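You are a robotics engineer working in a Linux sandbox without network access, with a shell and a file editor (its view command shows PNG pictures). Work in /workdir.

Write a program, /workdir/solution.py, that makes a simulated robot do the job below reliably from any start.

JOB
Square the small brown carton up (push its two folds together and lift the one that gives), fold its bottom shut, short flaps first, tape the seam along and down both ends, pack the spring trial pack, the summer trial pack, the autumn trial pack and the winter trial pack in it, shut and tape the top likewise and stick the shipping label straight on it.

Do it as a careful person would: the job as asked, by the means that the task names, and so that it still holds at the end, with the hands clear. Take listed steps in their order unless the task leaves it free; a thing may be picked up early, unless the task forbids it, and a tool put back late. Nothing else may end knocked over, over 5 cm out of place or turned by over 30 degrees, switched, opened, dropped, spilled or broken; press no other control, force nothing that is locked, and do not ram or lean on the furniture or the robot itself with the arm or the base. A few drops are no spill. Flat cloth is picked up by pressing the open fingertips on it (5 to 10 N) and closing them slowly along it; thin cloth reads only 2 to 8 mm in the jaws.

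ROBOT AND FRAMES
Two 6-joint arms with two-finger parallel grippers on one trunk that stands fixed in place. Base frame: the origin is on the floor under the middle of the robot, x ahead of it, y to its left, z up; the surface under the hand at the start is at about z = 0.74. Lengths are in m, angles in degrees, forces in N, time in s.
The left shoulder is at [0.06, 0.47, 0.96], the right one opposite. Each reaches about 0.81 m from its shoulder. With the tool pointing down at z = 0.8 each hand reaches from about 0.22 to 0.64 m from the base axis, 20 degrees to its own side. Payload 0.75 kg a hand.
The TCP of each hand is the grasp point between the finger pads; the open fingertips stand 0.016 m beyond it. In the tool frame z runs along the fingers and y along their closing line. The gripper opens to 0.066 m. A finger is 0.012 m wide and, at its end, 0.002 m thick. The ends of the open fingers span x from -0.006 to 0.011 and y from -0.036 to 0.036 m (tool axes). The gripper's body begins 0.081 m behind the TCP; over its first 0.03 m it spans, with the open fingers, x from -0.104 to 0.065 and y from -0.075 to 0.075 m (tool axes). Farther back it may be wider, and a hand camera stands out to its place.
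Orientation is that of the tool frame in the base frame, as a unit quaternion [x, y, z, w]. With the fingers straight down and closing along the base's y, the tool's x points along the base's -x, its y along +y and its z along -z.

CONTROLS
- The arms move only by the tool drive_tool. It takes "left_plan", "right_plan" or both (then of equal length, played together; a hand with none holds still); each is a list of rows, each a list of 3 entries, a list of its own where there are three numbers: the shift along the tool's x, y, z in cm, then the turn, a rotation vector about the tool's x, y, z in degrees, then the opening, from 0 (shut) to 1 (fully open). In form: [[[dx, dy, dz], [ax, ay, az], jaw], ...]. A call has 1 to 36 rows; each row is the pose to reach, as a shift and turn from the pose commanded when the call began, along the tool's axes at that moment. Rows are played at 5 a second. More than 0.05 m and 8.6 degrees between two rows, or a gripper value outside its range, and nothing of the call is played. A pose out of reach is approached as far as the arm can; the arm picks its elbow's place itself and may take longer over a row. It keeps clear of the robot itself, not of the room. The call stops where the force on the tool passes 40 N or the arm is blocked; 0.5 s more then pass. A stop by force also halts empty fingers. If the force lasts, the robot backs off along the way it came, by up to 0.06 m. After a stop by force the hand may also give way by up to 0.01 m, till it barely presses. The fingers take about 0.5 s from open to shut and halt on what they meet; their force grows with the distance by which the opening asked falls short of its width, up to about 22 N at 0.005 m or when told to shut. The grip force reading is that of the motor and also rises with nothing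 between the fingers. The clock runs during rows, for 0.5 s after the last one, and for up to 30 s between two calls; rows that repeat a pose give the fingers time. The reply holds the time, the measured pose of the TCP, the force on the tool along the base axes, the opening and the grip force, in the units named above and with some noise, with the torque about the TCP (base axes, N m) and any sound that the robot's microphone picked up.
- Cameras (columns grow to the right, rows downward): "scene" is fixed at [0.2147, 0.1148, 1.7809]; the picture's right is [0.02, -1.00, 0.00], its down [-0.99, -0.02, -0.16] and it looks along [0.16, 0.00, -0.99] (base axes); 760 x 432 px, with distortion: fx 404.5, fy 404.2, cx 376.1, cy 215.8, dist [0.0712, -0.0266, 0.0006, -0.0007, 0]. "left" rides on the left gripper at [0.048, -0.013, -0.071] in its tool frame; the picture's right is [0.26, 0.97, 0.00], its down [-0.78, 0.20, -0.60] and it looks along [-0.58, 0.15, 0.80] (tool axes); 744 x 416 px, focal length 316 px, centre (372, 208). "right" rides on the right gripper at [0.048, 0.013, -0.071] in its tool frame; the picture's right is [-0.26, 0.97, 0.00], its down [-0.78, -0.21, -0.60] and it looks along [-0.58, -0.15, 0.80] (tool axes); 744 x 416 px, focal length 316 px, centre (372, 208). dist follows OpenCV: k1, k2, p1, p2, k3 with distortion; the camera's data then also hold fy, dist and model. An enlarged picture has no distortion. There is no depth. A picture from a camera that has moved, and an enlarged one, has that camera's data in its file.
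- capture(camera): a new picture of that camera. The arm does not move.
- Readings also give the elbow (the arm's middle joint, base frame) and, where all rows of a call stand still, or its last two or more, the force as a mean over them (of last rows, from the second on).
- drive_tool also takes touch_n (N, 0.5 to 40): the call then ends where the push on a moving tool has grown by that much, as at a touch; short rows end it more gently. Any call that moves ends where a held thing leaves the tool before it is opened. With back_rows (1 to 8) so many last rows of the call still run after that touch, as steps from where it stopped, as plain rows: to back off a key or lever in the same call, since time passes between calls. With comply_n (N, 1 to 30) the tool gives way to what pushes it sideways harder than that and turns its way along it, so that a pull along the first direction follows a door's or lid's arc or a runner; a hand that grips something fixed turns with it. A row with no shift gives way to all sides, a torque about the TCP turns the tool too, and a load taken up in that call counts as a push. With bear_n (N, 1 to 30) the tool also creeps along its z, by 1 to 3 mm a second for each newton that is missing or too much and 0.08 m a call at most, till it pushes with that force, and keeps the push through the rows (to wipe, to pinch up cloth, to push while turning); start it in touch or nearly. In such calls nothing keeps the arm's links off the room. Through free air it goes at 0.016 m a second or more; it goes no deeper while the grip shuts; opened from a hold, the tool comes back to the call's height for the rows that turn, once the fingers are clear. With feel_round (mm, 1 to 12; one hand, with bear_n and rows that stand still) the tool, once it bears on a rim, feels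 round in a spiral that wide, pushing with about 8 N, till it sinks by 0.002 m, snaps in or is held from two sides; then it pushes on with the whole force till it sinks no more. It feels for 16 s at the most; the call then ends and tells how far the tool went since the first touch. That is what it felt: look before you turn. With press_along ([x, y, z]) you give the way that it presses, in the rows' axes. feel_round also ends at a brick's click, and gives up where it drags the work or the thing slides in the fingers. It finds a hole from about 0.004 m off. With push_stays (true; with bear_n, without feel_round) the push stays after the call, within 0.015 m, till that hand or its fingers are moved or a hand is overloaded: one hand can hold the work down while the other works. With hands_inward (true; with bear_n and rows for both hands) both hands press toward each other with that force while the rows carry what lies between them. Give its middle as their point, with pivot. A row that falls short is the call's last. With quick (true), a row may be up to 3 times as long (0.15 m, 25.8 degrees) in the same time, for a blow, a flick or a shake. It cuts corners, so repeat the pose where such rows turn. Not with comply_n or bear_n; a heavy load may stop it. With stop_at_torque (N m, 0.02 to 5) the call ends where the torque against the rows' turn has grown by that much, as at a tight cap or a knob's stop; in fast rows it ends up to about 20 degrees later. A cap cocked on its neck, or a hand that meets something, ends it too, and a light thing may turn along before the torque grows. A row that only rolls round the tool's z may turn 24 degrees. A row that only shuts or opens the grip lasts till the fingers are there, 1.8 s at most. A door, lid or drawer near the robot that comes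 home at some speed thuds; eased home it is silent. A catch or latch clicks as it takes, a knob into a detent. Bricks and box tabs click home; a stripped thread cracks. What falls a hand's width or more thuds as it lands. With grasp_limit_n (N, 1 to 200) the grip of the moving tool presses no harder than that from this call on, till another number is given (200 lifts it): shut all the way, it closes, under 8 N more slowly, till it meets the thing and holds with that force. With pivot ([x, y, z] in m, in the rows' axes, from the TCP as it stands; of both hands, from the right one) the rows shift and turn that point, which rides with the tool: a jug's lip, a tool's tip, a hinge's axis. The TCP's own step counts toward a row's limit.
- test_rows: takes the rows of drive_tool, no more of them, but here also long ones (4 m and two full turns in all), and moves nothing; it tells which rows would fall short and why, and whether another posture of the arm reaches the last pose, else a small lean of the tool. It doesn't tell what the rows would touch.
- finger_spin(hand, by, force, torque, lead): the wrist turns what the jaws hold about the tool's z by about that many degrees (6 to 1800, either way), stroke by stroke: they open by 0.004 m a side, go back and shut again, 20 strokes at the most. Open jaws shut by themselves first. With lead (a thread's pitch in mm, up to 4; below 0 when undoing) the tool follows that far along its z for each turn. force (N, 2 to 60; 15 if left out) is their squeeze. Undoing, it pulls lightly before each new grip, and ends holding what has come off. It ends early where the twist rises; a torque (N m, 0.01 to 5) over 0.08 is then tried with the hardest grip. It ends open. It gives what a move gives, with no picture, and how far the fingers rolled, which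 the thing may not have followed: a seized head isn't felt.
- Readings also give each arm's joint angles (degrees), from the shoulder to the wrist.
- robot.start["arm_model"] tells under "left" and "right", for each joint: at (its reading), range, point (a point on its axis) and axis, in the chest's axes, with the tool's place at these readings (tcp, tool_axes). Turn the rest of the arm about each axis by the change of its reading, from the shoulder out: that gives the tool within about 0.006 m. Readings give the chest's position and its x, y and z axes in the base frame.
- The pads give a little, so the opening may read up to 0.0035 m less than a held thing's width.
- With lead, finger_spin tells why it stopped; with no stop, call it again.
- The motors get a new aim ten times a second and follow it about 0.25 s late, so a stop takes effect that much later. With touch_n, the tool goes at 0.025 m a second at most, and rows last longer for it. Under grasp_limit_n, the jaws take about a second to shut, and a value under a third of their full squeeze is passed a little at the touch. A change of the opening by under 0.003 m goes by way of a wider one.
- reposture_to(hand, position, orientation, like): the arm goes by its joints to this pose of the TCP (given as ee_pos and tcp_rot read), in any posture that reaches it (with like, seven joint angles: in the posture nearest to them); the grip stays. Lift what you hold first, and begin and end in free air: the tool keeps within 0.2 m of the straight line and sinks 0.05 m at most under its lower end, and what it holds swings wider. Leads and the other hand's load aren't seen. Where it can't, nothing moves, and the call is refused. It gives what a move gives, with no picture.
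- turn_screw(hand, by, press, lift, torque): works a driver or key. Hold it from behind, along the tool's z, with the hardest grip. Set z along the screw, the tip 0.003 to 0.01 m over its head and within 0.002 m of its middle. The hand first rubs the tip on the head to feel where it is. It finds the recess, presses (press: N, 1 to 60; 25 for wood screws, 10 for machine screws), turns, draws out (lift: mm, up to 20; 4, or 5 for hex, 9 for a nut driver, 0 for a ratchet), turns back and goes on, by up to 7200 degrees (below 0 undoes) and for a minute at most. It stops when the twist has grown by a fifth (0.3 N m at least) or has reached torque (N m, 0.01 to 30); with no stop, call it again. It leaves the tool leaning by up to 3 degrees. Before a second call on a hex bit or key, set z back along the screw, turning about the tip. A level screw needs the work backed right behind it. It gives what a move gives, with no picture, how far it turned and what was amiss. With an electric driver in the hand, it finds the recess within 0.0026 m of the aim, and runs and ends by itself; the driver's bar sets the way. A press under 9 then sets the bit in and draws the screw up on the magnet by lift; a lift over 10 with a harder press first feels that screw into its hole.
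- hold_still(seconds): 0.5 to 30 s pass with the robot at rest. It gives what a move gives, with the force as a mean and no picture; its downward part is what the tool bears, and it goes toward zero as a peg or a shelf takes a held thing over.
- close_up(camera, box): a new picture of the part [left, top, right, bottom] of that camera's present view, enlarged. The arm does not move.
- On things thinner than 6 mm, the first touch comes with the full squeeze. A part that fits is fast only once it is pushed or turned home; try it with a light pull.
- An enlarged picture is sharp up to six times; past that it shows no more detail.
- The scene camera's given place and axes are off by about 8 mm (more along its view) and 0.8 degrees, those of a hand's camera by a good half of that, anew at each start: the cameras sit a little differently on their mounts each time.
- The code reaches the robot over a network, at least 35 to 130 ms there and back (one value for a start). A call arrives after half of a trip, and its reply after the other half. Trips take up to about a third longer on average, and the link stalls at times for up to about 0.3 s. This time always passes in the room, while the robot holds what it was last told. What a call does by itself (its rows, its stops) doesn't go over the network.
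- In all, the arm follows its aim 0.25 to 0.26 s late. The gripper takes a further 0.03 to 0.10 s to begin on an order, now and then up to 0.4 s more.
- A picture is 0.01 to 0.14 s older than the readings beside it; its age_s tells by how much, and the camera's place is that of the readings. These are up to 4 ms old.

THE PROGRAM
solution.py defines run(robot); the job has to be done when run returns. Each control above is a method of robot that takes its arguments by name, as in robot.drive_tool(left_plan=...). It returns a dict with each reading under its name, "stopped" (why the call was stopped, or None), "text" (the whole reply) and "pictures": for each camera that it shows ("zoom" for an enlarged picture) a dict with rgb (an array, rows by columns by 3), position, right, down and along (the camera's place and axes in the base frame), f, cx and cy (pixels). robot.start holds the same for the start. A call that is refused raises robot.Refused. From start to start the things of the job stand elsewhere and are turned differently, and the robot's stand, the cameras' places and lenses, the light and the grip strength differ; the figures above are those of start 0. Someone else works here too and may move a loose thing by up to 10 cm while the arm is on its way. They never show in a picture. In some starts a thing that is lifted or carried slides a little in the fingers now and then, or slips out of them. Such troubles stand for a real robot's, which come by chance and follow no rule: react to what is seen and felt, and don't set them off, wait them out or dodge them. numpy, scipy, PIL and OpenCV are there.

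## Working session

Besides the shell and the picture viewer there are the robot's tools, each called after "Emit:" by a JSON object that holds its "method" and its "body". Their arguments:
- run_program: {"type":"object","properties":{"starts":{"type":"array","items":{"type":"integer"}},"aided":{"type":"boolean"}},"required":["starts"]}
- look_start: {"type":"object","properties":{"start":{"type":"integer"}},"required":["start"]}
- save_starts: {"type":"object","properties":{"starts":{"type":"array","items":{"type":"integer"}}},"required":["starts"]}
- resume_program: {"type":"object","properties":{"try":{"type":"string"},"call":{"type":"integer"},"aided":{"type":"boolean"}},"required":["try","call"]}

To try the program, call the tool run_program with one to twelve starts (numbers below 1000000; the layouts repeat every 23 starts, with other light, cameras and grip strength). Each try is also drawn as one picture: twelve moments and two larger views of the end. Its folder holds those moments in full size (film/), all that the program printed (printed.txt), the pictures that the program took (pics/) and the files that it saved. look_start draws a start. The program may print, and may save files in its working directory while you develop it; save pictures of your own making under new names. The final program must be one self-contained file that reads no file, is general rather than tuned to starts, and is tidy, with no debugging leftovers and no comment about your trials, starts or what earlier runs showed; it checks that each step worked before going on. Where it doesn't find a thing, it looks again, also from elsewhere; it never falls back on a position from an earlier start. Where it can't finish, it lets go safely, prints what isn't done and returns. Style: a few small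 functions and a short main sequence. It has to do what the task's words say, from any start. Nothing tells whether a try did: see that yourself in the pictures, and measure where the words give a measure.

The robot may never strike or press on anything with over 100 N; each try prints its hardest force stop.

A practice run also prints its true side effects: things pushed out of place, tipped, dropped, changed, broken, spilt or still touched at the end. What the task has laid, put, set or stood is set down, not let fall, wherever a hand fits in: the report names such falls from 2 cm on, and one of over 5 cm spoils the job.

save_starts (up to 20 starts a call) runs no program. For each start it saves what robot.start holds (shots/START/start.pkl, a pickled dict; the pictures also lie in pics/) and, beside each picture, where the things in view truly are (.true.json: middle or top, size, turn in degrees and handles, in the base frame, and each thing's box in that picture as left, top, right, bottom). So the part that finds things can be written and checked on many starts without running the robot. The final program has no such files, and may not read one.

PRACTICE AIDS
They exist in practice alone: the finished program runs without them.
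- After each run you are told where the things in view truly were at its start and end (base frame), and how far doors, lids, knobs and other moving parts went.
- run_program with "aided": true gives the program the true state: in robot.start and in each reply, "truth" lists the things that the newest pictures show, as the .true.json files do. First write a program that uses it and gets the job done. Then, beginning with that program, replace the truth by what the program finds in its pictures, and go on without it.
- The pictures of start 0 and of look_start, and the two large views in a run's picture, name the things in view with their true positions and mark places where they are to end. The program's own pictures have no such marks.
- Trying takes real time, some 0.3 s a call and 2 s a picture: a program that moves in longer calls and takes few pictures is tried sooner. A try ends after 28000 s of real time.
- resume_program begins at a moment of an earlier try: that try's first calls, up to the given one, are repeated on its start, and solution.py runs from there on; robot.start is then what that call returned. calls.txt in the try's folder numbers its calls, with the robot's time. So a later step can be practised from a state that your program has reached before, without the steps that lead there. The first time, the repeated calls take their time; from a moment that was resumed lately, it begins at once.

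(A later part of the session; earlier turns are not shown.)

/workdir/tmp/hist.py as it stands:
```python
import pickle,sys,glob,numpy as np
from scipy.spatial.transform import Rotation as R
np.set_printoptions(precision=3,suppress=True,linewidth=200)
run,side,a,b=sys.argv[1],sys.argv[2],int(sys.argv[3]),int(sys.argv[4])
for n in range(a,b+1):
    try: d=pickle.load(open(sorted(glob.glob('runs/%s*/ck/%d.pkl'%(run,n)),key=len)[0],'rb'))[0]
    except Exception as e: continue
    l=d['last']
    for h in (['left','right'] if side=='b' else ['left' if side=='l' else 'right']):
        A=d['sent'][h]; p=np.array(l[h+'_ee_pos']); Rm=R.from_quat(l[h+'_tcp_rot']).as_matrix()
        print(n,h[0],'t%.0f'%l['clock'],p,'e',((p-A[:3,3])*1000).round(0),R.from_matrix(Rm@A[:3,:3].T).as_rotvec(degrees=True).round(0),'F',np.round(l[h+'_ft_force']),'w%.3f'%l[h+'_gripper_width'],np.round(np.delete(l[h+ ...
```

```bash
cd /workdir && for k in 16 21; do echo == $k; sed -n '/VARIANT/,$p' runs/094_start$k/log.txt | cut -c1-160; done
```

```text
== 16
VARIANT top 03:27:53
  box #192 folded 0.357 -0.015 -88 f[40 38] true [38, 39, 88, 88] w88 t90 err (0 2 -0.2) m0.93 0.7s
  box #194 folded 0.358 -0.016 -88 f[37 40] true [38, 39, 88, 88] w88 t90 err (2 1 -0.1) m0.95 0.7s
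  box #201 folded 0.375 -0.118 -43 f[38 37] true [38, 38, 86, 86] w90 t90 err (2 1 -0.4) m0.94 0.7s
  box #203 folded 0.376 -0.118 -44 f[37 37] true [38, 38, 86, 86] w90 t90 err (3 1 -0.6) m0.93 1.0s
    pressed #209 0.373 -0.123 -42 [90, 89, 90, 90] [ 5 -3 16] [ 3  1 15] 
  box #214 shut 0.369 -0.122 -40 f[88 89] true [90, 89, 90, 90] w88 t90 err (-1 5 -0.3) m0.94 0.6s
  gun #216 0.482 -0.503 10 err (0 0 1.2) m0.95 1.2s
  stays 0.92 [-0.0023 -0.0009  0.8198]
    grasp [-0.0033 -0.0008 -0.0025] 0.0217
held #228 [ 10.   1. -16.] [0.3 6.7 0.3]
held #230 [  7.  -2. -14.] [0.2 5.7 0.3]
held #233 [ 10.  -2. -14.] [ 0.3  5.7 -0.4]
TOP 4 0
   #238 want [108  0 14] err [-1 0 1] read [109  0 12] true [111  0 12] phi -10 F [1 5 2] 
   #240 want [108  0 14] err [-1 1 1] read [109 -1 12] true [111  0 12] phi -10 F [1 5 3] RIP 
   #242 want [100  0 14] err [-3 0 1] read [103  0 12] true [104  0 12] phi -10 F [2 6 2] 
   #244 want [90 0 14] err [0 0 1] read [90 0 12] true [90 -1 13] phi -9 F [2 7 2] 
   #246 want [80 0 14] err [-1 0 1] read [81 0 12] true [81 1 12] phi -10 F [2 5 2] 
   #248 want [70 0 14] err [ 0 -1 1] read [70 1 13] true [69 0 13] phi -9 F [1 5 1] 
   #250 want [60 0 14] err [1 0 1] read [59 0 12] true [59 1 13] phi -10 F [1 6 2] 
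   #252 want [50 0 14] err [-1 0 1] read [51 0 12] true [50 1 13] phi -10 F [1 7 1] 
   #254 want [40 0 14] err [-1 -1 1] read [41 1 12] true [41 3 13] phi -10 F [1 7 2] 
   #256 want [30 0 14] err [0 0 1] read [30 0 12] true [29 1 13] phi -10 F [0 6 0] 
  #258 drive_tool:  | heard: snap, rip
   #259 read [30 -2 45] true [31 -3 46] phi -10 F [ 0 -3 -7] RIP 
  #260 drive_tool:  | heard: snap
held #261 [ 10.  -0. -10.] [ 1.3  5.9 -0.2]
TOP 7 0
   #264 want [108  0 14] err [-2 1 0] read [110 -1 14] true [109  1 13] phi -9 F [1 5 4] RIP 
   #266 want [108  0 14] err [-2 1 0] read [110 -1 14] true [107 -1 13] phi -8 F [1 5 6] 
   #268 want [100  0 14] err [-5 0 0] read [105  0 14] true [103  0 13] phi -9 F [2 5 4] 
   #270 want [90 0 14] err [-2 1 0] read [92 -1 14] true [91 1 12] phi -10 F [2 5 5] 
   #272 want [80 0 14] err [1 0 0] read [79 0 14] true [77 1 13] phi -9 F [2 5 3] RIP 
   #274 want [70 0 14] err [0 0 0] read [70 0 14] true [68 2 13] phi -9 F [2 5 5] RIP 
   #276 want [60 0 14] err [-1 -1 0] read [61 1 14] true [60 3 13] phi -10 F [1 5 5] 
   #278 want [50 0 14] err [-1 -1 0] read [51 1 14] true [49 3 13] phi -10 F [2 6 4] RIP 
   #280 want [40 0 14] err [ 1 -1 0] read [39 1 14] true [38 3 12] phi -10 F [2 5 3] 
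   #282 want [30 0 14] err [ 0 -1 0] read [30 1 14] true [29 3 13] phi -10 F [0 5 2] RIP 
  #285 drive_tool:  | heard: snap
held #286 [ 10.   0. -11.] [ 1.3  6.2 -0.2]
TOP 12 0.026
   #289 want [108 26 14] err [-3 8 0] read [111 18 13] true [109 15 13] phi -9 F [-1 -5  4] RIP 
   #291 want [108 26 14] err [-3 2 1] read [111 24 13] true [109 17 13] phi -9 F [ 0 -4  2] 
   #293 want [100 26 14] err [-7 0 1] read [107 26 13] true [104 17 13] phi -9 F [ 1 -1  3] 
   #295 want [90 26 14] err [-3 -3 1] read [93 29 13] true [93 20 13] phi -10 F [2 5 7] 
   #297 want [80 26 14] err [-1 -2 1] read [81 28 13] true [78 20 13] phi -9 F [1 5 8] 
   #299 want [70 26 14] err [-2 0 1] read [72 26 13] true [71 18 14] phi -10 F [1 4 9] 
   #301 want [60 26 14] err [-2 -1 1] read [62 27 13] true [60 18 14] phi -10 F [2 4 8] 
   #303 want [50 26 14] err [1 0 1] read [49 26 13] true [47 16 14] phi -10 F [1 5 8] 
   #305 want [40 26 14] err [ 0 -1 1] read [40 27 13] true [38 18 14] phi -10 F [1 4 7] 
   #307 want [30 26 14] err [ 1 -1 1] read [29 27 13] true [28 19 14] phi -10 F [1 4 7] 
  #310 drive_tool:  | heard: snap
held #311 [10. -2. -2.] [ 1.3  3.3 -0.8]
TOP 12 -0.018
   #314 want [108 -18 14] err [-11  7  7] read [119 -25  6] true [118 -25  7] phi -10 F [4 5 3] RIP 
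   #316 want [108 -18 14] err [-11  7  7] read [119 -25  6] true [120 -26  7] phi -11 F [ 2 -1 -1] 
   #318 want [100 -18 14] err [-14  5  6] read [114 -23  7] true [119 -25  7] phi -14 F [5 0 1] 
   #320 want [ 90 -18 14] err [-13  1  6] read [103 -19  8] true [113 -24 10] phi -17 F [6 2 0] 
   #322 want [ 80 -18 14] err [-10 -2  5] read [ 90 -16  8] true [110 -21 12] phi -21 F [6 3 2] 
   #324 want [ 70 -18 14] err [30 -8 4] read [ 40 -10 10] true [ 44 -36 15] phi -11 F [2 5 4] 
   #326 want [ 60 -18 14] err [19 -4 4] read [ 41 -14 10] true [ 43 -39 14] phi -10 F [0 5 4] 
   #328 want [ 50 -18 14] err [ 8 -3 4] read [ 42 -15  9] true [ 44 -40 14] phi -10 F [-1  5  3] 
   #330 want [ 40 -18 14] err [-2 0 4] read [ 42 -18  9] true [ 44 -44 15] phi -11 F [1 6 3] 
   #332 want [ 30 -18 14] err [-4 1 4] read [ 34 -19  9] true [ 36 -44 15] phi -11 F [2 7 4] 
  #335 drive_tool:  | heard: snap
held #336 [ 9.  1. 24.] [ 1.3 -5.1  0. ]
TOP 10 0
   #339 want [108  0 14] err [-1 1 1] read [109 -1 12] true [106 -5 13] phi -8 F [1 3 6] RIP 
   #341 want [108  0 14] err [-1 2 1] read [109 -2 12] true [106 -5 13] phi -8 F [1 2 4] 
   #343 want [100  0 14] err [-8 1 1] read [108 -1 12] true [104 -4 13] phi -9 F [3 4 6] 
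   #345 want [90 0 14] err [-1 0 1] read [91 0 12] true [89 -3 13] phi -9 F [2 5 6] 
   #347 want [80 0 14] err [-1 0 1] read [81 0 12] true [79 -1 13] phi -10 F [2 4 4] RIP 
   #349 want [70 0 14] err [-1 0 1] read [71 0 12] true [68 -2 13] phi -9 F [1 5 5] RIP 
   #351 want [60 0 14] err [-1 0 1] read [61 0 12] true [58 -3 13] phi -9 F [3 4 6] 
   #353 want [50 0 14] err [1 0 1] read [49 0 12] true [46 -3 13] phi -9 F [1 4 6] RIP 
   #355 want [40 0 14] err [-2 -1 1] read [42 1 12] true [39 -1 14] phi -10 F [2 4 7] 
   #357 want [30 0 14] err [ 1 -1 1] read [29 1 12] true [27 0 13] phi -10 F [1 4 4] RIP 
  #360 drive_tool:  | heard: snap
held #361 [ 8. -0. 28.] [ 1.3 -6.2 -0.2]
== 21
VARIANT side 03:27:48
  box #192 folded 0.342 -0.012 -87 f[-16  40] true [38, 40, 88, 88] w88 t90 err (-7 2 0.7) m0.95 0.6s
  box #194 folded 0.341 -0.011 -88 f[42 38] true [38, 40, 88, 88] w88 t90 err (-8 3 0.2) m0.93 0.6s
  box #201 folded 0.377 -0.115 -43 f[38 37] true [38, 38, 86, 86] w90 t90 err (-6 1 -0.3) m0.95 0.6s
  box #203 folded 0.377 -0.113 -43 f[41 44] true [38, 38, 86, 86] w90 t90 err (-5 3 -0.3) m0.93 0.8s
    pressed #210 0.384 -0.121 -38 [90, 90, 90, 90] [ 2 -2 18] [ 4  1 16] 
  box #217 shut 0.373 -0.117 -38 f[88 87] true [90, 90, 90, 90] w90 t90 err (-8 6 -0.7) m0.95 0.7s
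  gun #219 0.478 -0.421 10 err (-6 4 0.8) m0.95 1.2s
  stays 0.95 [0.0023 0.0096 0.2969]
    grasp [-0.0089  0.0038 -0.0035] 0.0221
held #231 [  4.  -2. -17.] [0.7 7.6 0.2]
held #233 [  2.  -0. -18.] [ 0.4  7.  -0.5]
held #236 [  4.  -4. -18.] [ 0.6  7.7 -0.6]
WALL 12 0.026
   #242 want [125 26 -60] err [ 2 1 10] read [110 25 -59] true [126 25 -74] phi 22 F [ 8 -2 -6] 
   #244 want [125 26 -60] err [ 2 -2 5] read [110 28 -54] true [126 28 -69] phi 21 F [ 6 -3 -7] 
   #246 want [125 26 -52] err [ 2 -3 -1] read [110 29 -40] true [125 31 -54] phi 21 F [ 6 -3 -8] 
   #248 want [125 26 -44] err [ 2 -1 2] read [109 27 -34] true [126 28 -48] phi 21 F [ 6 -3 -7] 
   #250 want [125 26 -36] err [ 2 0 -2] read [109 26 -22] true [127 28 -38] phi 20 F [ 6 -4 -9] 
   #252 want [125 26 -28] err [ 2 0 -4] read [109 26 -12] true [126 28 -28] phi 20 F [ 4 -5 -7] 
   #254 want [125 26 -20] err [ 2 -1 -6] read [109 27 -2] true [127 29 -18] phi 20 F [ 3 -7 -9] 
   #256 want [125 26 -12] err [2 0 1] read [109 26 -1] true [127 28 -17] phi 20 F [ 7 -1 -6] 
   #258 want [125 26 -4] err [ 2 -1 -2] read [109 27 10] true [125 27 -5] phi 20 F [ 2 -8 -8] 
held #263 [  4.   4. -15.] [0.8 7.9 2.4]
WALL 12 -0.018
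   #267 want [125 -18 -60] err [ 1 -2 3] read [118 -16 -57] true [126 -11 -73] phi 24 F [17  6 -3] 
   #269 want [125 -18 -60] err [ 1 -2 3] read [117 -16 -57] true [124 -13 -71] phi 25 F [16  6 -5] 
   #271 want [125 -18 -52] err [2 2 8] read [115 -20 -52] true [126 -11 -68] phi 23 F [11  2 -7] 
   #273 want [125 -18 -44] err [2 1 1] read [114 -19 -37] true [125 -6 -54] phi 23 F [ 9  0 -7] 
   #275 want [125 -18 -36] err [ 2 -1 -3] read [114 -17 -24] true [125 -5 -40] phi 23 F [ 7 -2 -7] RIP 
   #277 want [125 -18 -28] err [ 2 -1 -3] read [114 -17 -17] true [126 -4 -33] phi 23 F [ 7 -2 -7] RIP 
   #279 want [125 -18 -20] err [ 2 0 -1] read [114 -18 -11] true [124 -6 -26] phi 23 F [ 8 -3 -7] 
   #281 want [125 -18 -12] err [ 2 -2 0] read [114 -16 -3] true [125 -5 -20] phi 23 F [ 6 -3 -8] 
   #283 want [125 -18 -4] err [ 2 -1 -2] read [114 -17  7] true [126 -6 -10] phi 22 F [ 5 -2 -7] RIP 
  LIMIT right -99.0 [ 0.5658 -0.2396  1.1927] [ 13.  35.  23.  30.  95. -25.]
  #287 drive_tool:  | right hand out of reach, approached as far as the arm can: row 6 (row 6: the arm is stretched; short by 0.01 m and 1.0 degrees)
held #288 [  2.   7. -26.] [-1.1  8.2  3.4]
WALL 12 0.012
  #290 drive_tool:  | heard: snap
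   #293 want [125 12 -60] err [ 1 -2 -3] read [118 14 -51] true [124 11 -65] phi 24 F [15  5 -4] 
   #295 want [125 12 -60] err [ 1 -2 -3] read [118 14 -51] true [124 11 -66] phi 24 F [17  7 -2] 
   #297 want [125 12 -52] err [1 0 5] read [118 12 -51] true [124 11 -65] phi 24 F [13  3 -6] 
   #299 want [125 12 -44] err [1 2 6] read [117 10 -44] true [125  9 -59] phi 23 F [12  0 -7] 
   #301 want [125 12 -36] err [1 1 0] read [116 11 -29] true [126  9 -44] phi 22 F [10 -1 -8] RIP 
   #303 want [125 12 -28] err [ 1 0 -2] read [116 12 -19] true [126 10 -34] phi 22 F [ 7 -1 -7] RIP 
   #305 want [125 12 -20] err [1 0 1] read [115 12 -14] true [126 12 -30] phi 21 F [ 9 -1 -8] 
   #307 want [125 12 -12] err [ 2 0 -1] read [115 12 -3] true [126 11 -19] phi 21 F [ 8 -1 -8] 
   #309 want [125 12 -4] err [ 2 -1 -3] read [114 13  7] true [127 12 -10] phi 21 F [ 5 -3 -8] RIP 
held #314 [ 11.   6. -26.] [-1.2  7.   2.1]
WALL 12 0
  #316 drive_tool:  | heard: snap
   #319 want [125  0 -60] err [ 2 -2 2] read [114  2 -54] true [126  1 -64] phi 22 F [15  6 -4] 
   #321 want [125  0 -60] err [ 2 -2 2] read [114  2 -54] true [125  0 -63] phi 23 F [14  5 -6] 
   #323 want [125  0 -52] err [2 2 6] read [113 -2 -49] true [125 -3 -59] phi 22 F [11  1 -7] 
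   #325 want [125  0 -44] err [2 2 3] read [112 -2 -38] true [127 -4 -49] phi 21 F [ 9  1 -8] RIP 
   #327 want [125  0 -36] err [ 2 1 -1] read [112 -1 -25] true [128 -2 -37] phi 20 F [ 8 -1 -8] RIP 
   #329 want [125  0 -28] err [ 2 -1 -3] read [111  1 -15] true [127 -1 -27] phi 20 F [ 8 -1 -7] 
   #331 want [125  0 -20] err [ 2 0 -1] read [112  0 -9] true [126  1 -19] phi 21 F [ 7 -1 -8] 
   #333 want [125  0 -12] err [ 2 0 -2] read [111  0  0] true [125  0 -10] phi 21 F [ 7 -2 -8] RIP 
   #335 want [125  0 -4] err [2 1 1] read [111 -1  6] true [126 -2 -5] phi 20 F [ 7 -2 -7] 
   #338 read [143  3  9] true [143  0  5] phi 28 F [-7 -5 -7] RIP 
held #341 [ 13.   6. -24.] [-1.2  6.4  1.9]
  #342 drive_tool:  | heard: snap
```

```bash
cd /workdir && python3 tmp/hist.py 094_start1 r 216 228; tail -n 14 runs/094_start1/calls.txt | cut -c1-250; ls runs/094_start1/data | tail -8; ls runs/094_start1/film; cat tmp/lib.py
```

```text
216 r t417 [ 0.272 -0.422  1.036] e [-0.  3.  1.] [ 1.  1. -0.] F [2. 1. 2.] w0.066 [ 13 -34 126   0  77  10] 
217 r t422 [ 0.558 -0.527  0.84 ] e [-6.  4. -7.] [0. 1. 1.] F [-4.  0.  2.] w0.066 [-16  25 110  68  26  79] 
218 r t422 [ 0.558 -0.527  0.84 ] e [-6.  4. -7.] [0. 1. 1.] F [-4.  0.  2.] w0.066 [-16  25 110  68  26  79] 
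219 r t423 [ 0.563 -0.531  0.819] e [-6.  4. -6.] [0. 1. 1.] F [-3.  1.  2.] w0.066 [-16  29 110  74  25  73] 
220 r t424 [ 0.566 -0.532  0.819] e [-3.  3. -4.] [0. 1. 1.] F [-1.  0.  1.] w0.066 [-16  29 109  78  24  70] 
221 r t425 [ 0.565 -0.532  0.818] e [-1.  2. -2.] [0. 0. 0.] F [1. 0. 1.] w0.066 [-16  29 110  78  24  70] 
222 r t426 [ 0.563 -0.531  0.815] e [-1.  2. -3.] [0. 0. 0.] F [ 2. -1.  1.] w0.066 [-16  29 110  79  24  69] 
223 r t427 [ 0.557 -0.53   0.762] e [-5.  4. -5.] [0. 1. 0.] F [-2.  1.  3.] w0.066 [-16  37 110  93  24  53] 
224 r t428 [ 0.557 -0.531  0.761] e [-5.  3. -6.] [0. 1. 0.] F [-3.  1.  2.] w0.022 [-16  37 110  92  23  54] 
225 r t428 [ 0.557 -0.531  0.761] e [-5.  3. -6.] [0. 1. 0.] F [-3.  1.  2.] w0.022 [-16  37 110  92  23  54] 
226 r t430 [ 0.555 -0.53   0.802] e [ -9.   1. -24.] [0. 3. 1.] F [ 4. -1. -8.] w0.022 [-16  30 110  74  24  73] 
227 r t461 [ 0.551 -0.277  1.119] e [ -1.  -2. -15.] [-0.  2. -0.] F [-6. -1. -7.] w0.022 [ 10  14  70  33  68 -37] 
228 r t461 [ 0.551 -0.277  1.119] e [ -1.  -2. -15.] [-0.  2. -0.] F [-6. -1. -7.] w0.022 [ 10  14  70  33  68 -37] 
214 417.5 s close_up
215 418.3 s capture
216 419.2 s close_up
217 421.7 s reposture_to
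218 421.8 s capture
219 423.1 s drive_tool
220 423.9 s drive_tool
221 424.7 s drive_tool
222 425.5 s drive_tool
223 427.2 s drive_tool
224 428.2 s drive_tool
225 428.2 s close_up
226 430.1 s drive_tool
227 432.1 s drive_tool
0201_box_zoom.pkl
0203_box_zoom.pkl
0209_note_zoom.pkl
0214_box_zoom.pkl
0215_gun_scene.pkl
0216_gun_zoom.pkl
0218_gun_stays_right.pkl
0225_note_zoom.pkl
00_0s.png
01_26s.png
02_70s.png
03_101s.png
04_132s.png
05_144s.png
06_168s.png
07_198s.png
08_233s.png
09_284s.png
10_362s.png
11_432s.png
import sys,os,glob,pickle,json
os.chdir('/workdir')
exec(''.join(open('src/%s.py'%n).read() for n in ('core','things','rig','eye','job') if os.path.exists('src/%s.py'%n)))
np.set_printoptions(precision=4, suppress=True, linewidth=200)
def log(*a): print(*a)
def load(f):
    d=pickle.load(open(f,'rb')); d['pic']=dict(d['pic']); d['pic']['rgb']=cv2.imdecode(d['pic']['rgb'],1); d['f']=f; d['n']=int(os.path.basename(f)[:4])
    for k in('position','right','down','along'): d['pic'][k]=np.array(d['pic'][k],float)
    return d
def files(run,pat='*'): return sorted(glob.glob('runs/%s/data/*%s*.pkl'%(run,pat)))
def proj(pic,P,E=np.eye(4)):
    """E: correction applied to the points (true base -> the camera's nominal world)"""
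    d=apply(E,P)-pic['position']
    x=d@pic['right']/(d@pic['along']); y=d@pic['down']/(d@pic['along'])
    if 'dist' in pic:
        k1,k2,p1,p2,k3=pic['dist']; r2=x*x+y*y; s=1+k1*r2+k2*r2*r2+k3*r2**3
        x,y=x*s+2*p1*x*y+p2*(r2+2*x*x),y*s+p1*(r2+2*y*y)+2*p2*x*y
    return np.stack([pic['cx']+pic['f']*x,pic['cy']+pic.get('fy',pic['f'])*y],-1)
def rpose(last,s):
    T=shift(last[s+'_ee_pos']); T[:3,:3]=Rotation.from_quat(last[s+'_tcp_rot']).as_matrix(); return T
def rq(last,s): return np.delete(np.array(last[s+'_joint angles'],float),2)
CUBE=np.array([[a,b,c] for a in(-.5,.5) for b in(-.5,.5) for c in(-.5,.5)])
def corr(v,c): return shift(c)@twist(v)@shift(-c)
def truecam(run,verbose=False):
    fn='runs/%s/truecam.npy'%run
    if os.path.exists(fn) and not verbose: return np.load(fn)
    obs=[]; k=run.split('start')[1]
    pic=json.load(open('shots/%s/pics/000_scene.json'%k))
    for a in('position','right','down','along'): pic[a]=np.array(pic[a],float)
    for t in json.load(open('shots/%s/pics/000_scene.true.json'%k))['things']:
        if 'box' in t and len(t.get('size',''))==3 and t.get('tilt',0)<=2 and t['name'] not in('red tape gun','leaflet'):
            obs.append((pic,apply(place(*t['centre'][:2],t['yaw'],t['centre'][2]),CUBE*t['size']),np.array(t['box'],float),t['name']))
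    c=obs[0][0]['position']
    def res(v):
        E=corr(v,c); r=[]
        for pic,P,b,n in obs:
            uv=proj(pic,P,E); e=(np.r_[uv.min(0),uv.max(0)]-b)/pic['f']*1000*np.linalg.norm(P[0]-c)
            e[(b<=1)|(b>=np.array([757,429,757,429]))]=0; r.append(e)
        return np.r_[np.concatenate(r),v[:3]/0.008,v[3:]/0.6]
    s=least_squares(res,np.zeros(6),loss='cauchy',f_scale=1.5,x_scale=[.01,.01,.01,1,1,1])
    if verbose: print(run,len(obs),s.x,'med',np.median(np.abs(s.fun)).round(2),'shift at table',(1000*(apply(corr(s.x,c),[0.38,0,0.85])-[0.38,0,0.85])).round(1),'cam',c)
    if verbose>1: print(np.c_[s.fun[:-6].reshape(-1,4).round(1)],[o[3] for o in obs])
    np.save(fn,corr(s.x,c)); return corr(s.x,c)
def montage(ims,cols,w=400,fn='tmp/a.png'):
    ims=[cv2.resize(i,(w,int(w*ims[0].shape[0]/ims[0].shape[1])),interpolation=cv2.INTER_AREA) for i in ims]
    while len(ims)%cols: ims.append(ims[0]*0)
    cv2.imwrite(fn,np.vstack([np.hstack(ims[i:i+cols]) for i in range(0,len(ims),cols)])[...,::-1])
def shot(k):
    d=pickle.load(open('shots/%s/start.pkl'%k,'rb')); pic=dict(d['pictures']['scene'])
    for a in('position','right','down','along'): pic[a]=np.array(pic[a],float)
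    T={t['name'].replace('small brown carton','C').strip():t for t in json.load(open('shots/%s/pics/000_scene.true.json'%k))['things']}
    return d,pic,T
SHOTS=sorted(int(os.path.basename(p)) for p in glob.glob('shots/*'))
def calibrated(run):
    fn='runs/%s/cal.pkl'%run
    if os.path.exists(fn): return pickle.load(open(fn,'rb'))
    O=[]
    for f in files(run,'calleft')+files(run,'calright'):
        d=load(f); s=d['tag'][3:]; T=rpose(d['last'],s); v=View(d['pic'],tint=(0,1)); o=v.camera[:3,3]
        if np.linalg.norm(np.cross(unit(T[:3,3]-o),T[:3,2]))<0.5: continue
        p,sc=v.wedge(apply(T,finger_shape(0)),0.035); p=p+v.project(apply(T,TIP*Z))
        if sc>0.62: O.append((s,rq(d['last'],s),T,v,p))
    def res(x):
        E=inv(corr(x[:6],o)); r=[(v.project(apply(E@biased(s,T,x[6:12] if s=='left' else x[12:],q),TIP*Z))-p)/v.scale(T[:3,3])*2000 for s,q,T,v,p in O]
        return np.r_[np.ravel(r),x[:3]/0.007,x[3:6]/0.55,x[6:]/np.tile([.85,.3,.4,1.5,1.3,1.5],2)]
    s=least_squares(res,np.zeros(18),loss='soft_l1',x_scale=np.r_[[.01]*3,[1]*15]); print(run,len(O),'rms',np.sqrt(np.mean(s.fun[:-18]**2)).round(2),'max',np.abs(s.fun[:-18]).max().round(1),(s.x[:3]*1000).round(0),s.x[3:].round(1))
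    E=corr(s.x[:6],o); r=(E,{'left':s.x[6:12],'right':s.x[12:]},View(load(files(run,'cal0')[0])['pic'],E).table_colour()); pickle.dump(r,open(fn,'wb')); return r
def getview(run,d):
    E,b,tint=calibrated(run); v=View(d['pic'],E,tint)
    for s in SIDES: v.hide(bulk(s,rq(d['last'],s))); v.hide([[*apply(rpose(d['last'],s),[0,y*d['last'][s+'_gripper_width'],z]),r] for y in(-.5,.5) for z,r in((0,0.02),(-0.035,0.03))])
    return v,tint
def draw(v,parts,txt='',votes=None):
    im=v.rgb.copy() if votes is None else cv2.cvtColor(np.uint8(127+127*np.clip(votes,-1,1)),cv2.COLOR_GRAY2RGB)
    for p in v.project(parts): cv2.polylines(im,[cv2.convexHull(np.int32(p*16))],True,(255,0,255),1,cv2.LINE_AA,4)
    cv2.putText(im,txt,(4,24),0,.8,(255,255,0),2); return im
RUNS=[r[5:] for r in sorted(glob.glob('runs/086_*'))]
class Off(Eye):
    def __init__(s,views,tint): s.views=list(views); s.tint=tint; s.packed=set()
    def view(s,points=None,margin=0): return s.views[0] if points is None else s.views[-1]
    def hand_view(s,side): return s.views[-1]
def twall(t):
    for k in('C left wall','C right wall'):
        if k in t: return t[k]['now']
    if 'C back wall' in t: return 180-t['C back wall']['now']
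def tC(t):
    if 'C' in t: c=t['C']; return place(*c['centre'][:2],c['yaw'])
    c=t['C inside']; return place(*c['top'][:2],c['yaw'])@shift(0,0.045,0)
def tB(t):
    if 'C' in t:
        c=t['C']; up=c['centre'][2]>0.83; a=twall(t) or 90
        return place(c['centre'][0],c['centre'][1],c['yaw'],0.917 if up else 0.845)@shift(0.075*cosd(a),0.0768*sind(a) if up else -0.0768*sind(a),0)
    t=t['C inside']; return place(t['top'][0],t['top'][1],t['yaw'],0.917 if t['top'][2]>0.88 else 0.845)
def tflaps(d):
    up=tB(d['now'])[2,3]>0.88; w='bottom' if up else 'top'
    return [round(d['truth'].get('C %s %s flap'%(n,w),{}).get('now',0)) for n in ('front' if up else 'back','right','back' if up else 'front','left')]
def getview(d):
    """the View as the program had it"""
    e=d['eye']; cam=d['camera']
    if cam=='scene':
        v=View(d['pic'],e['error'],e['tints']['scene'])
        for s in SIDES:
            T=biased(s,rpose(d['last'],s),d['bias'][s],rq(d['last'],s))
            v.hide(bulk(s,rq(d['last'],s))); v.hide([[*apply(T,[0,y*d['last'][s+'_gripper_width'],z]),0.02-z/3] for y in(-.5,.5) for z in(0,-0.035)])
    else:
        R=rpose(d['last'],cam); v=View(d['pic'],biased(cam,R,d['bias'][cam],rq(d['last'],cam))@inv(R),e['tints'].get(cam)); v.hidden[:]=1
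    return v
```

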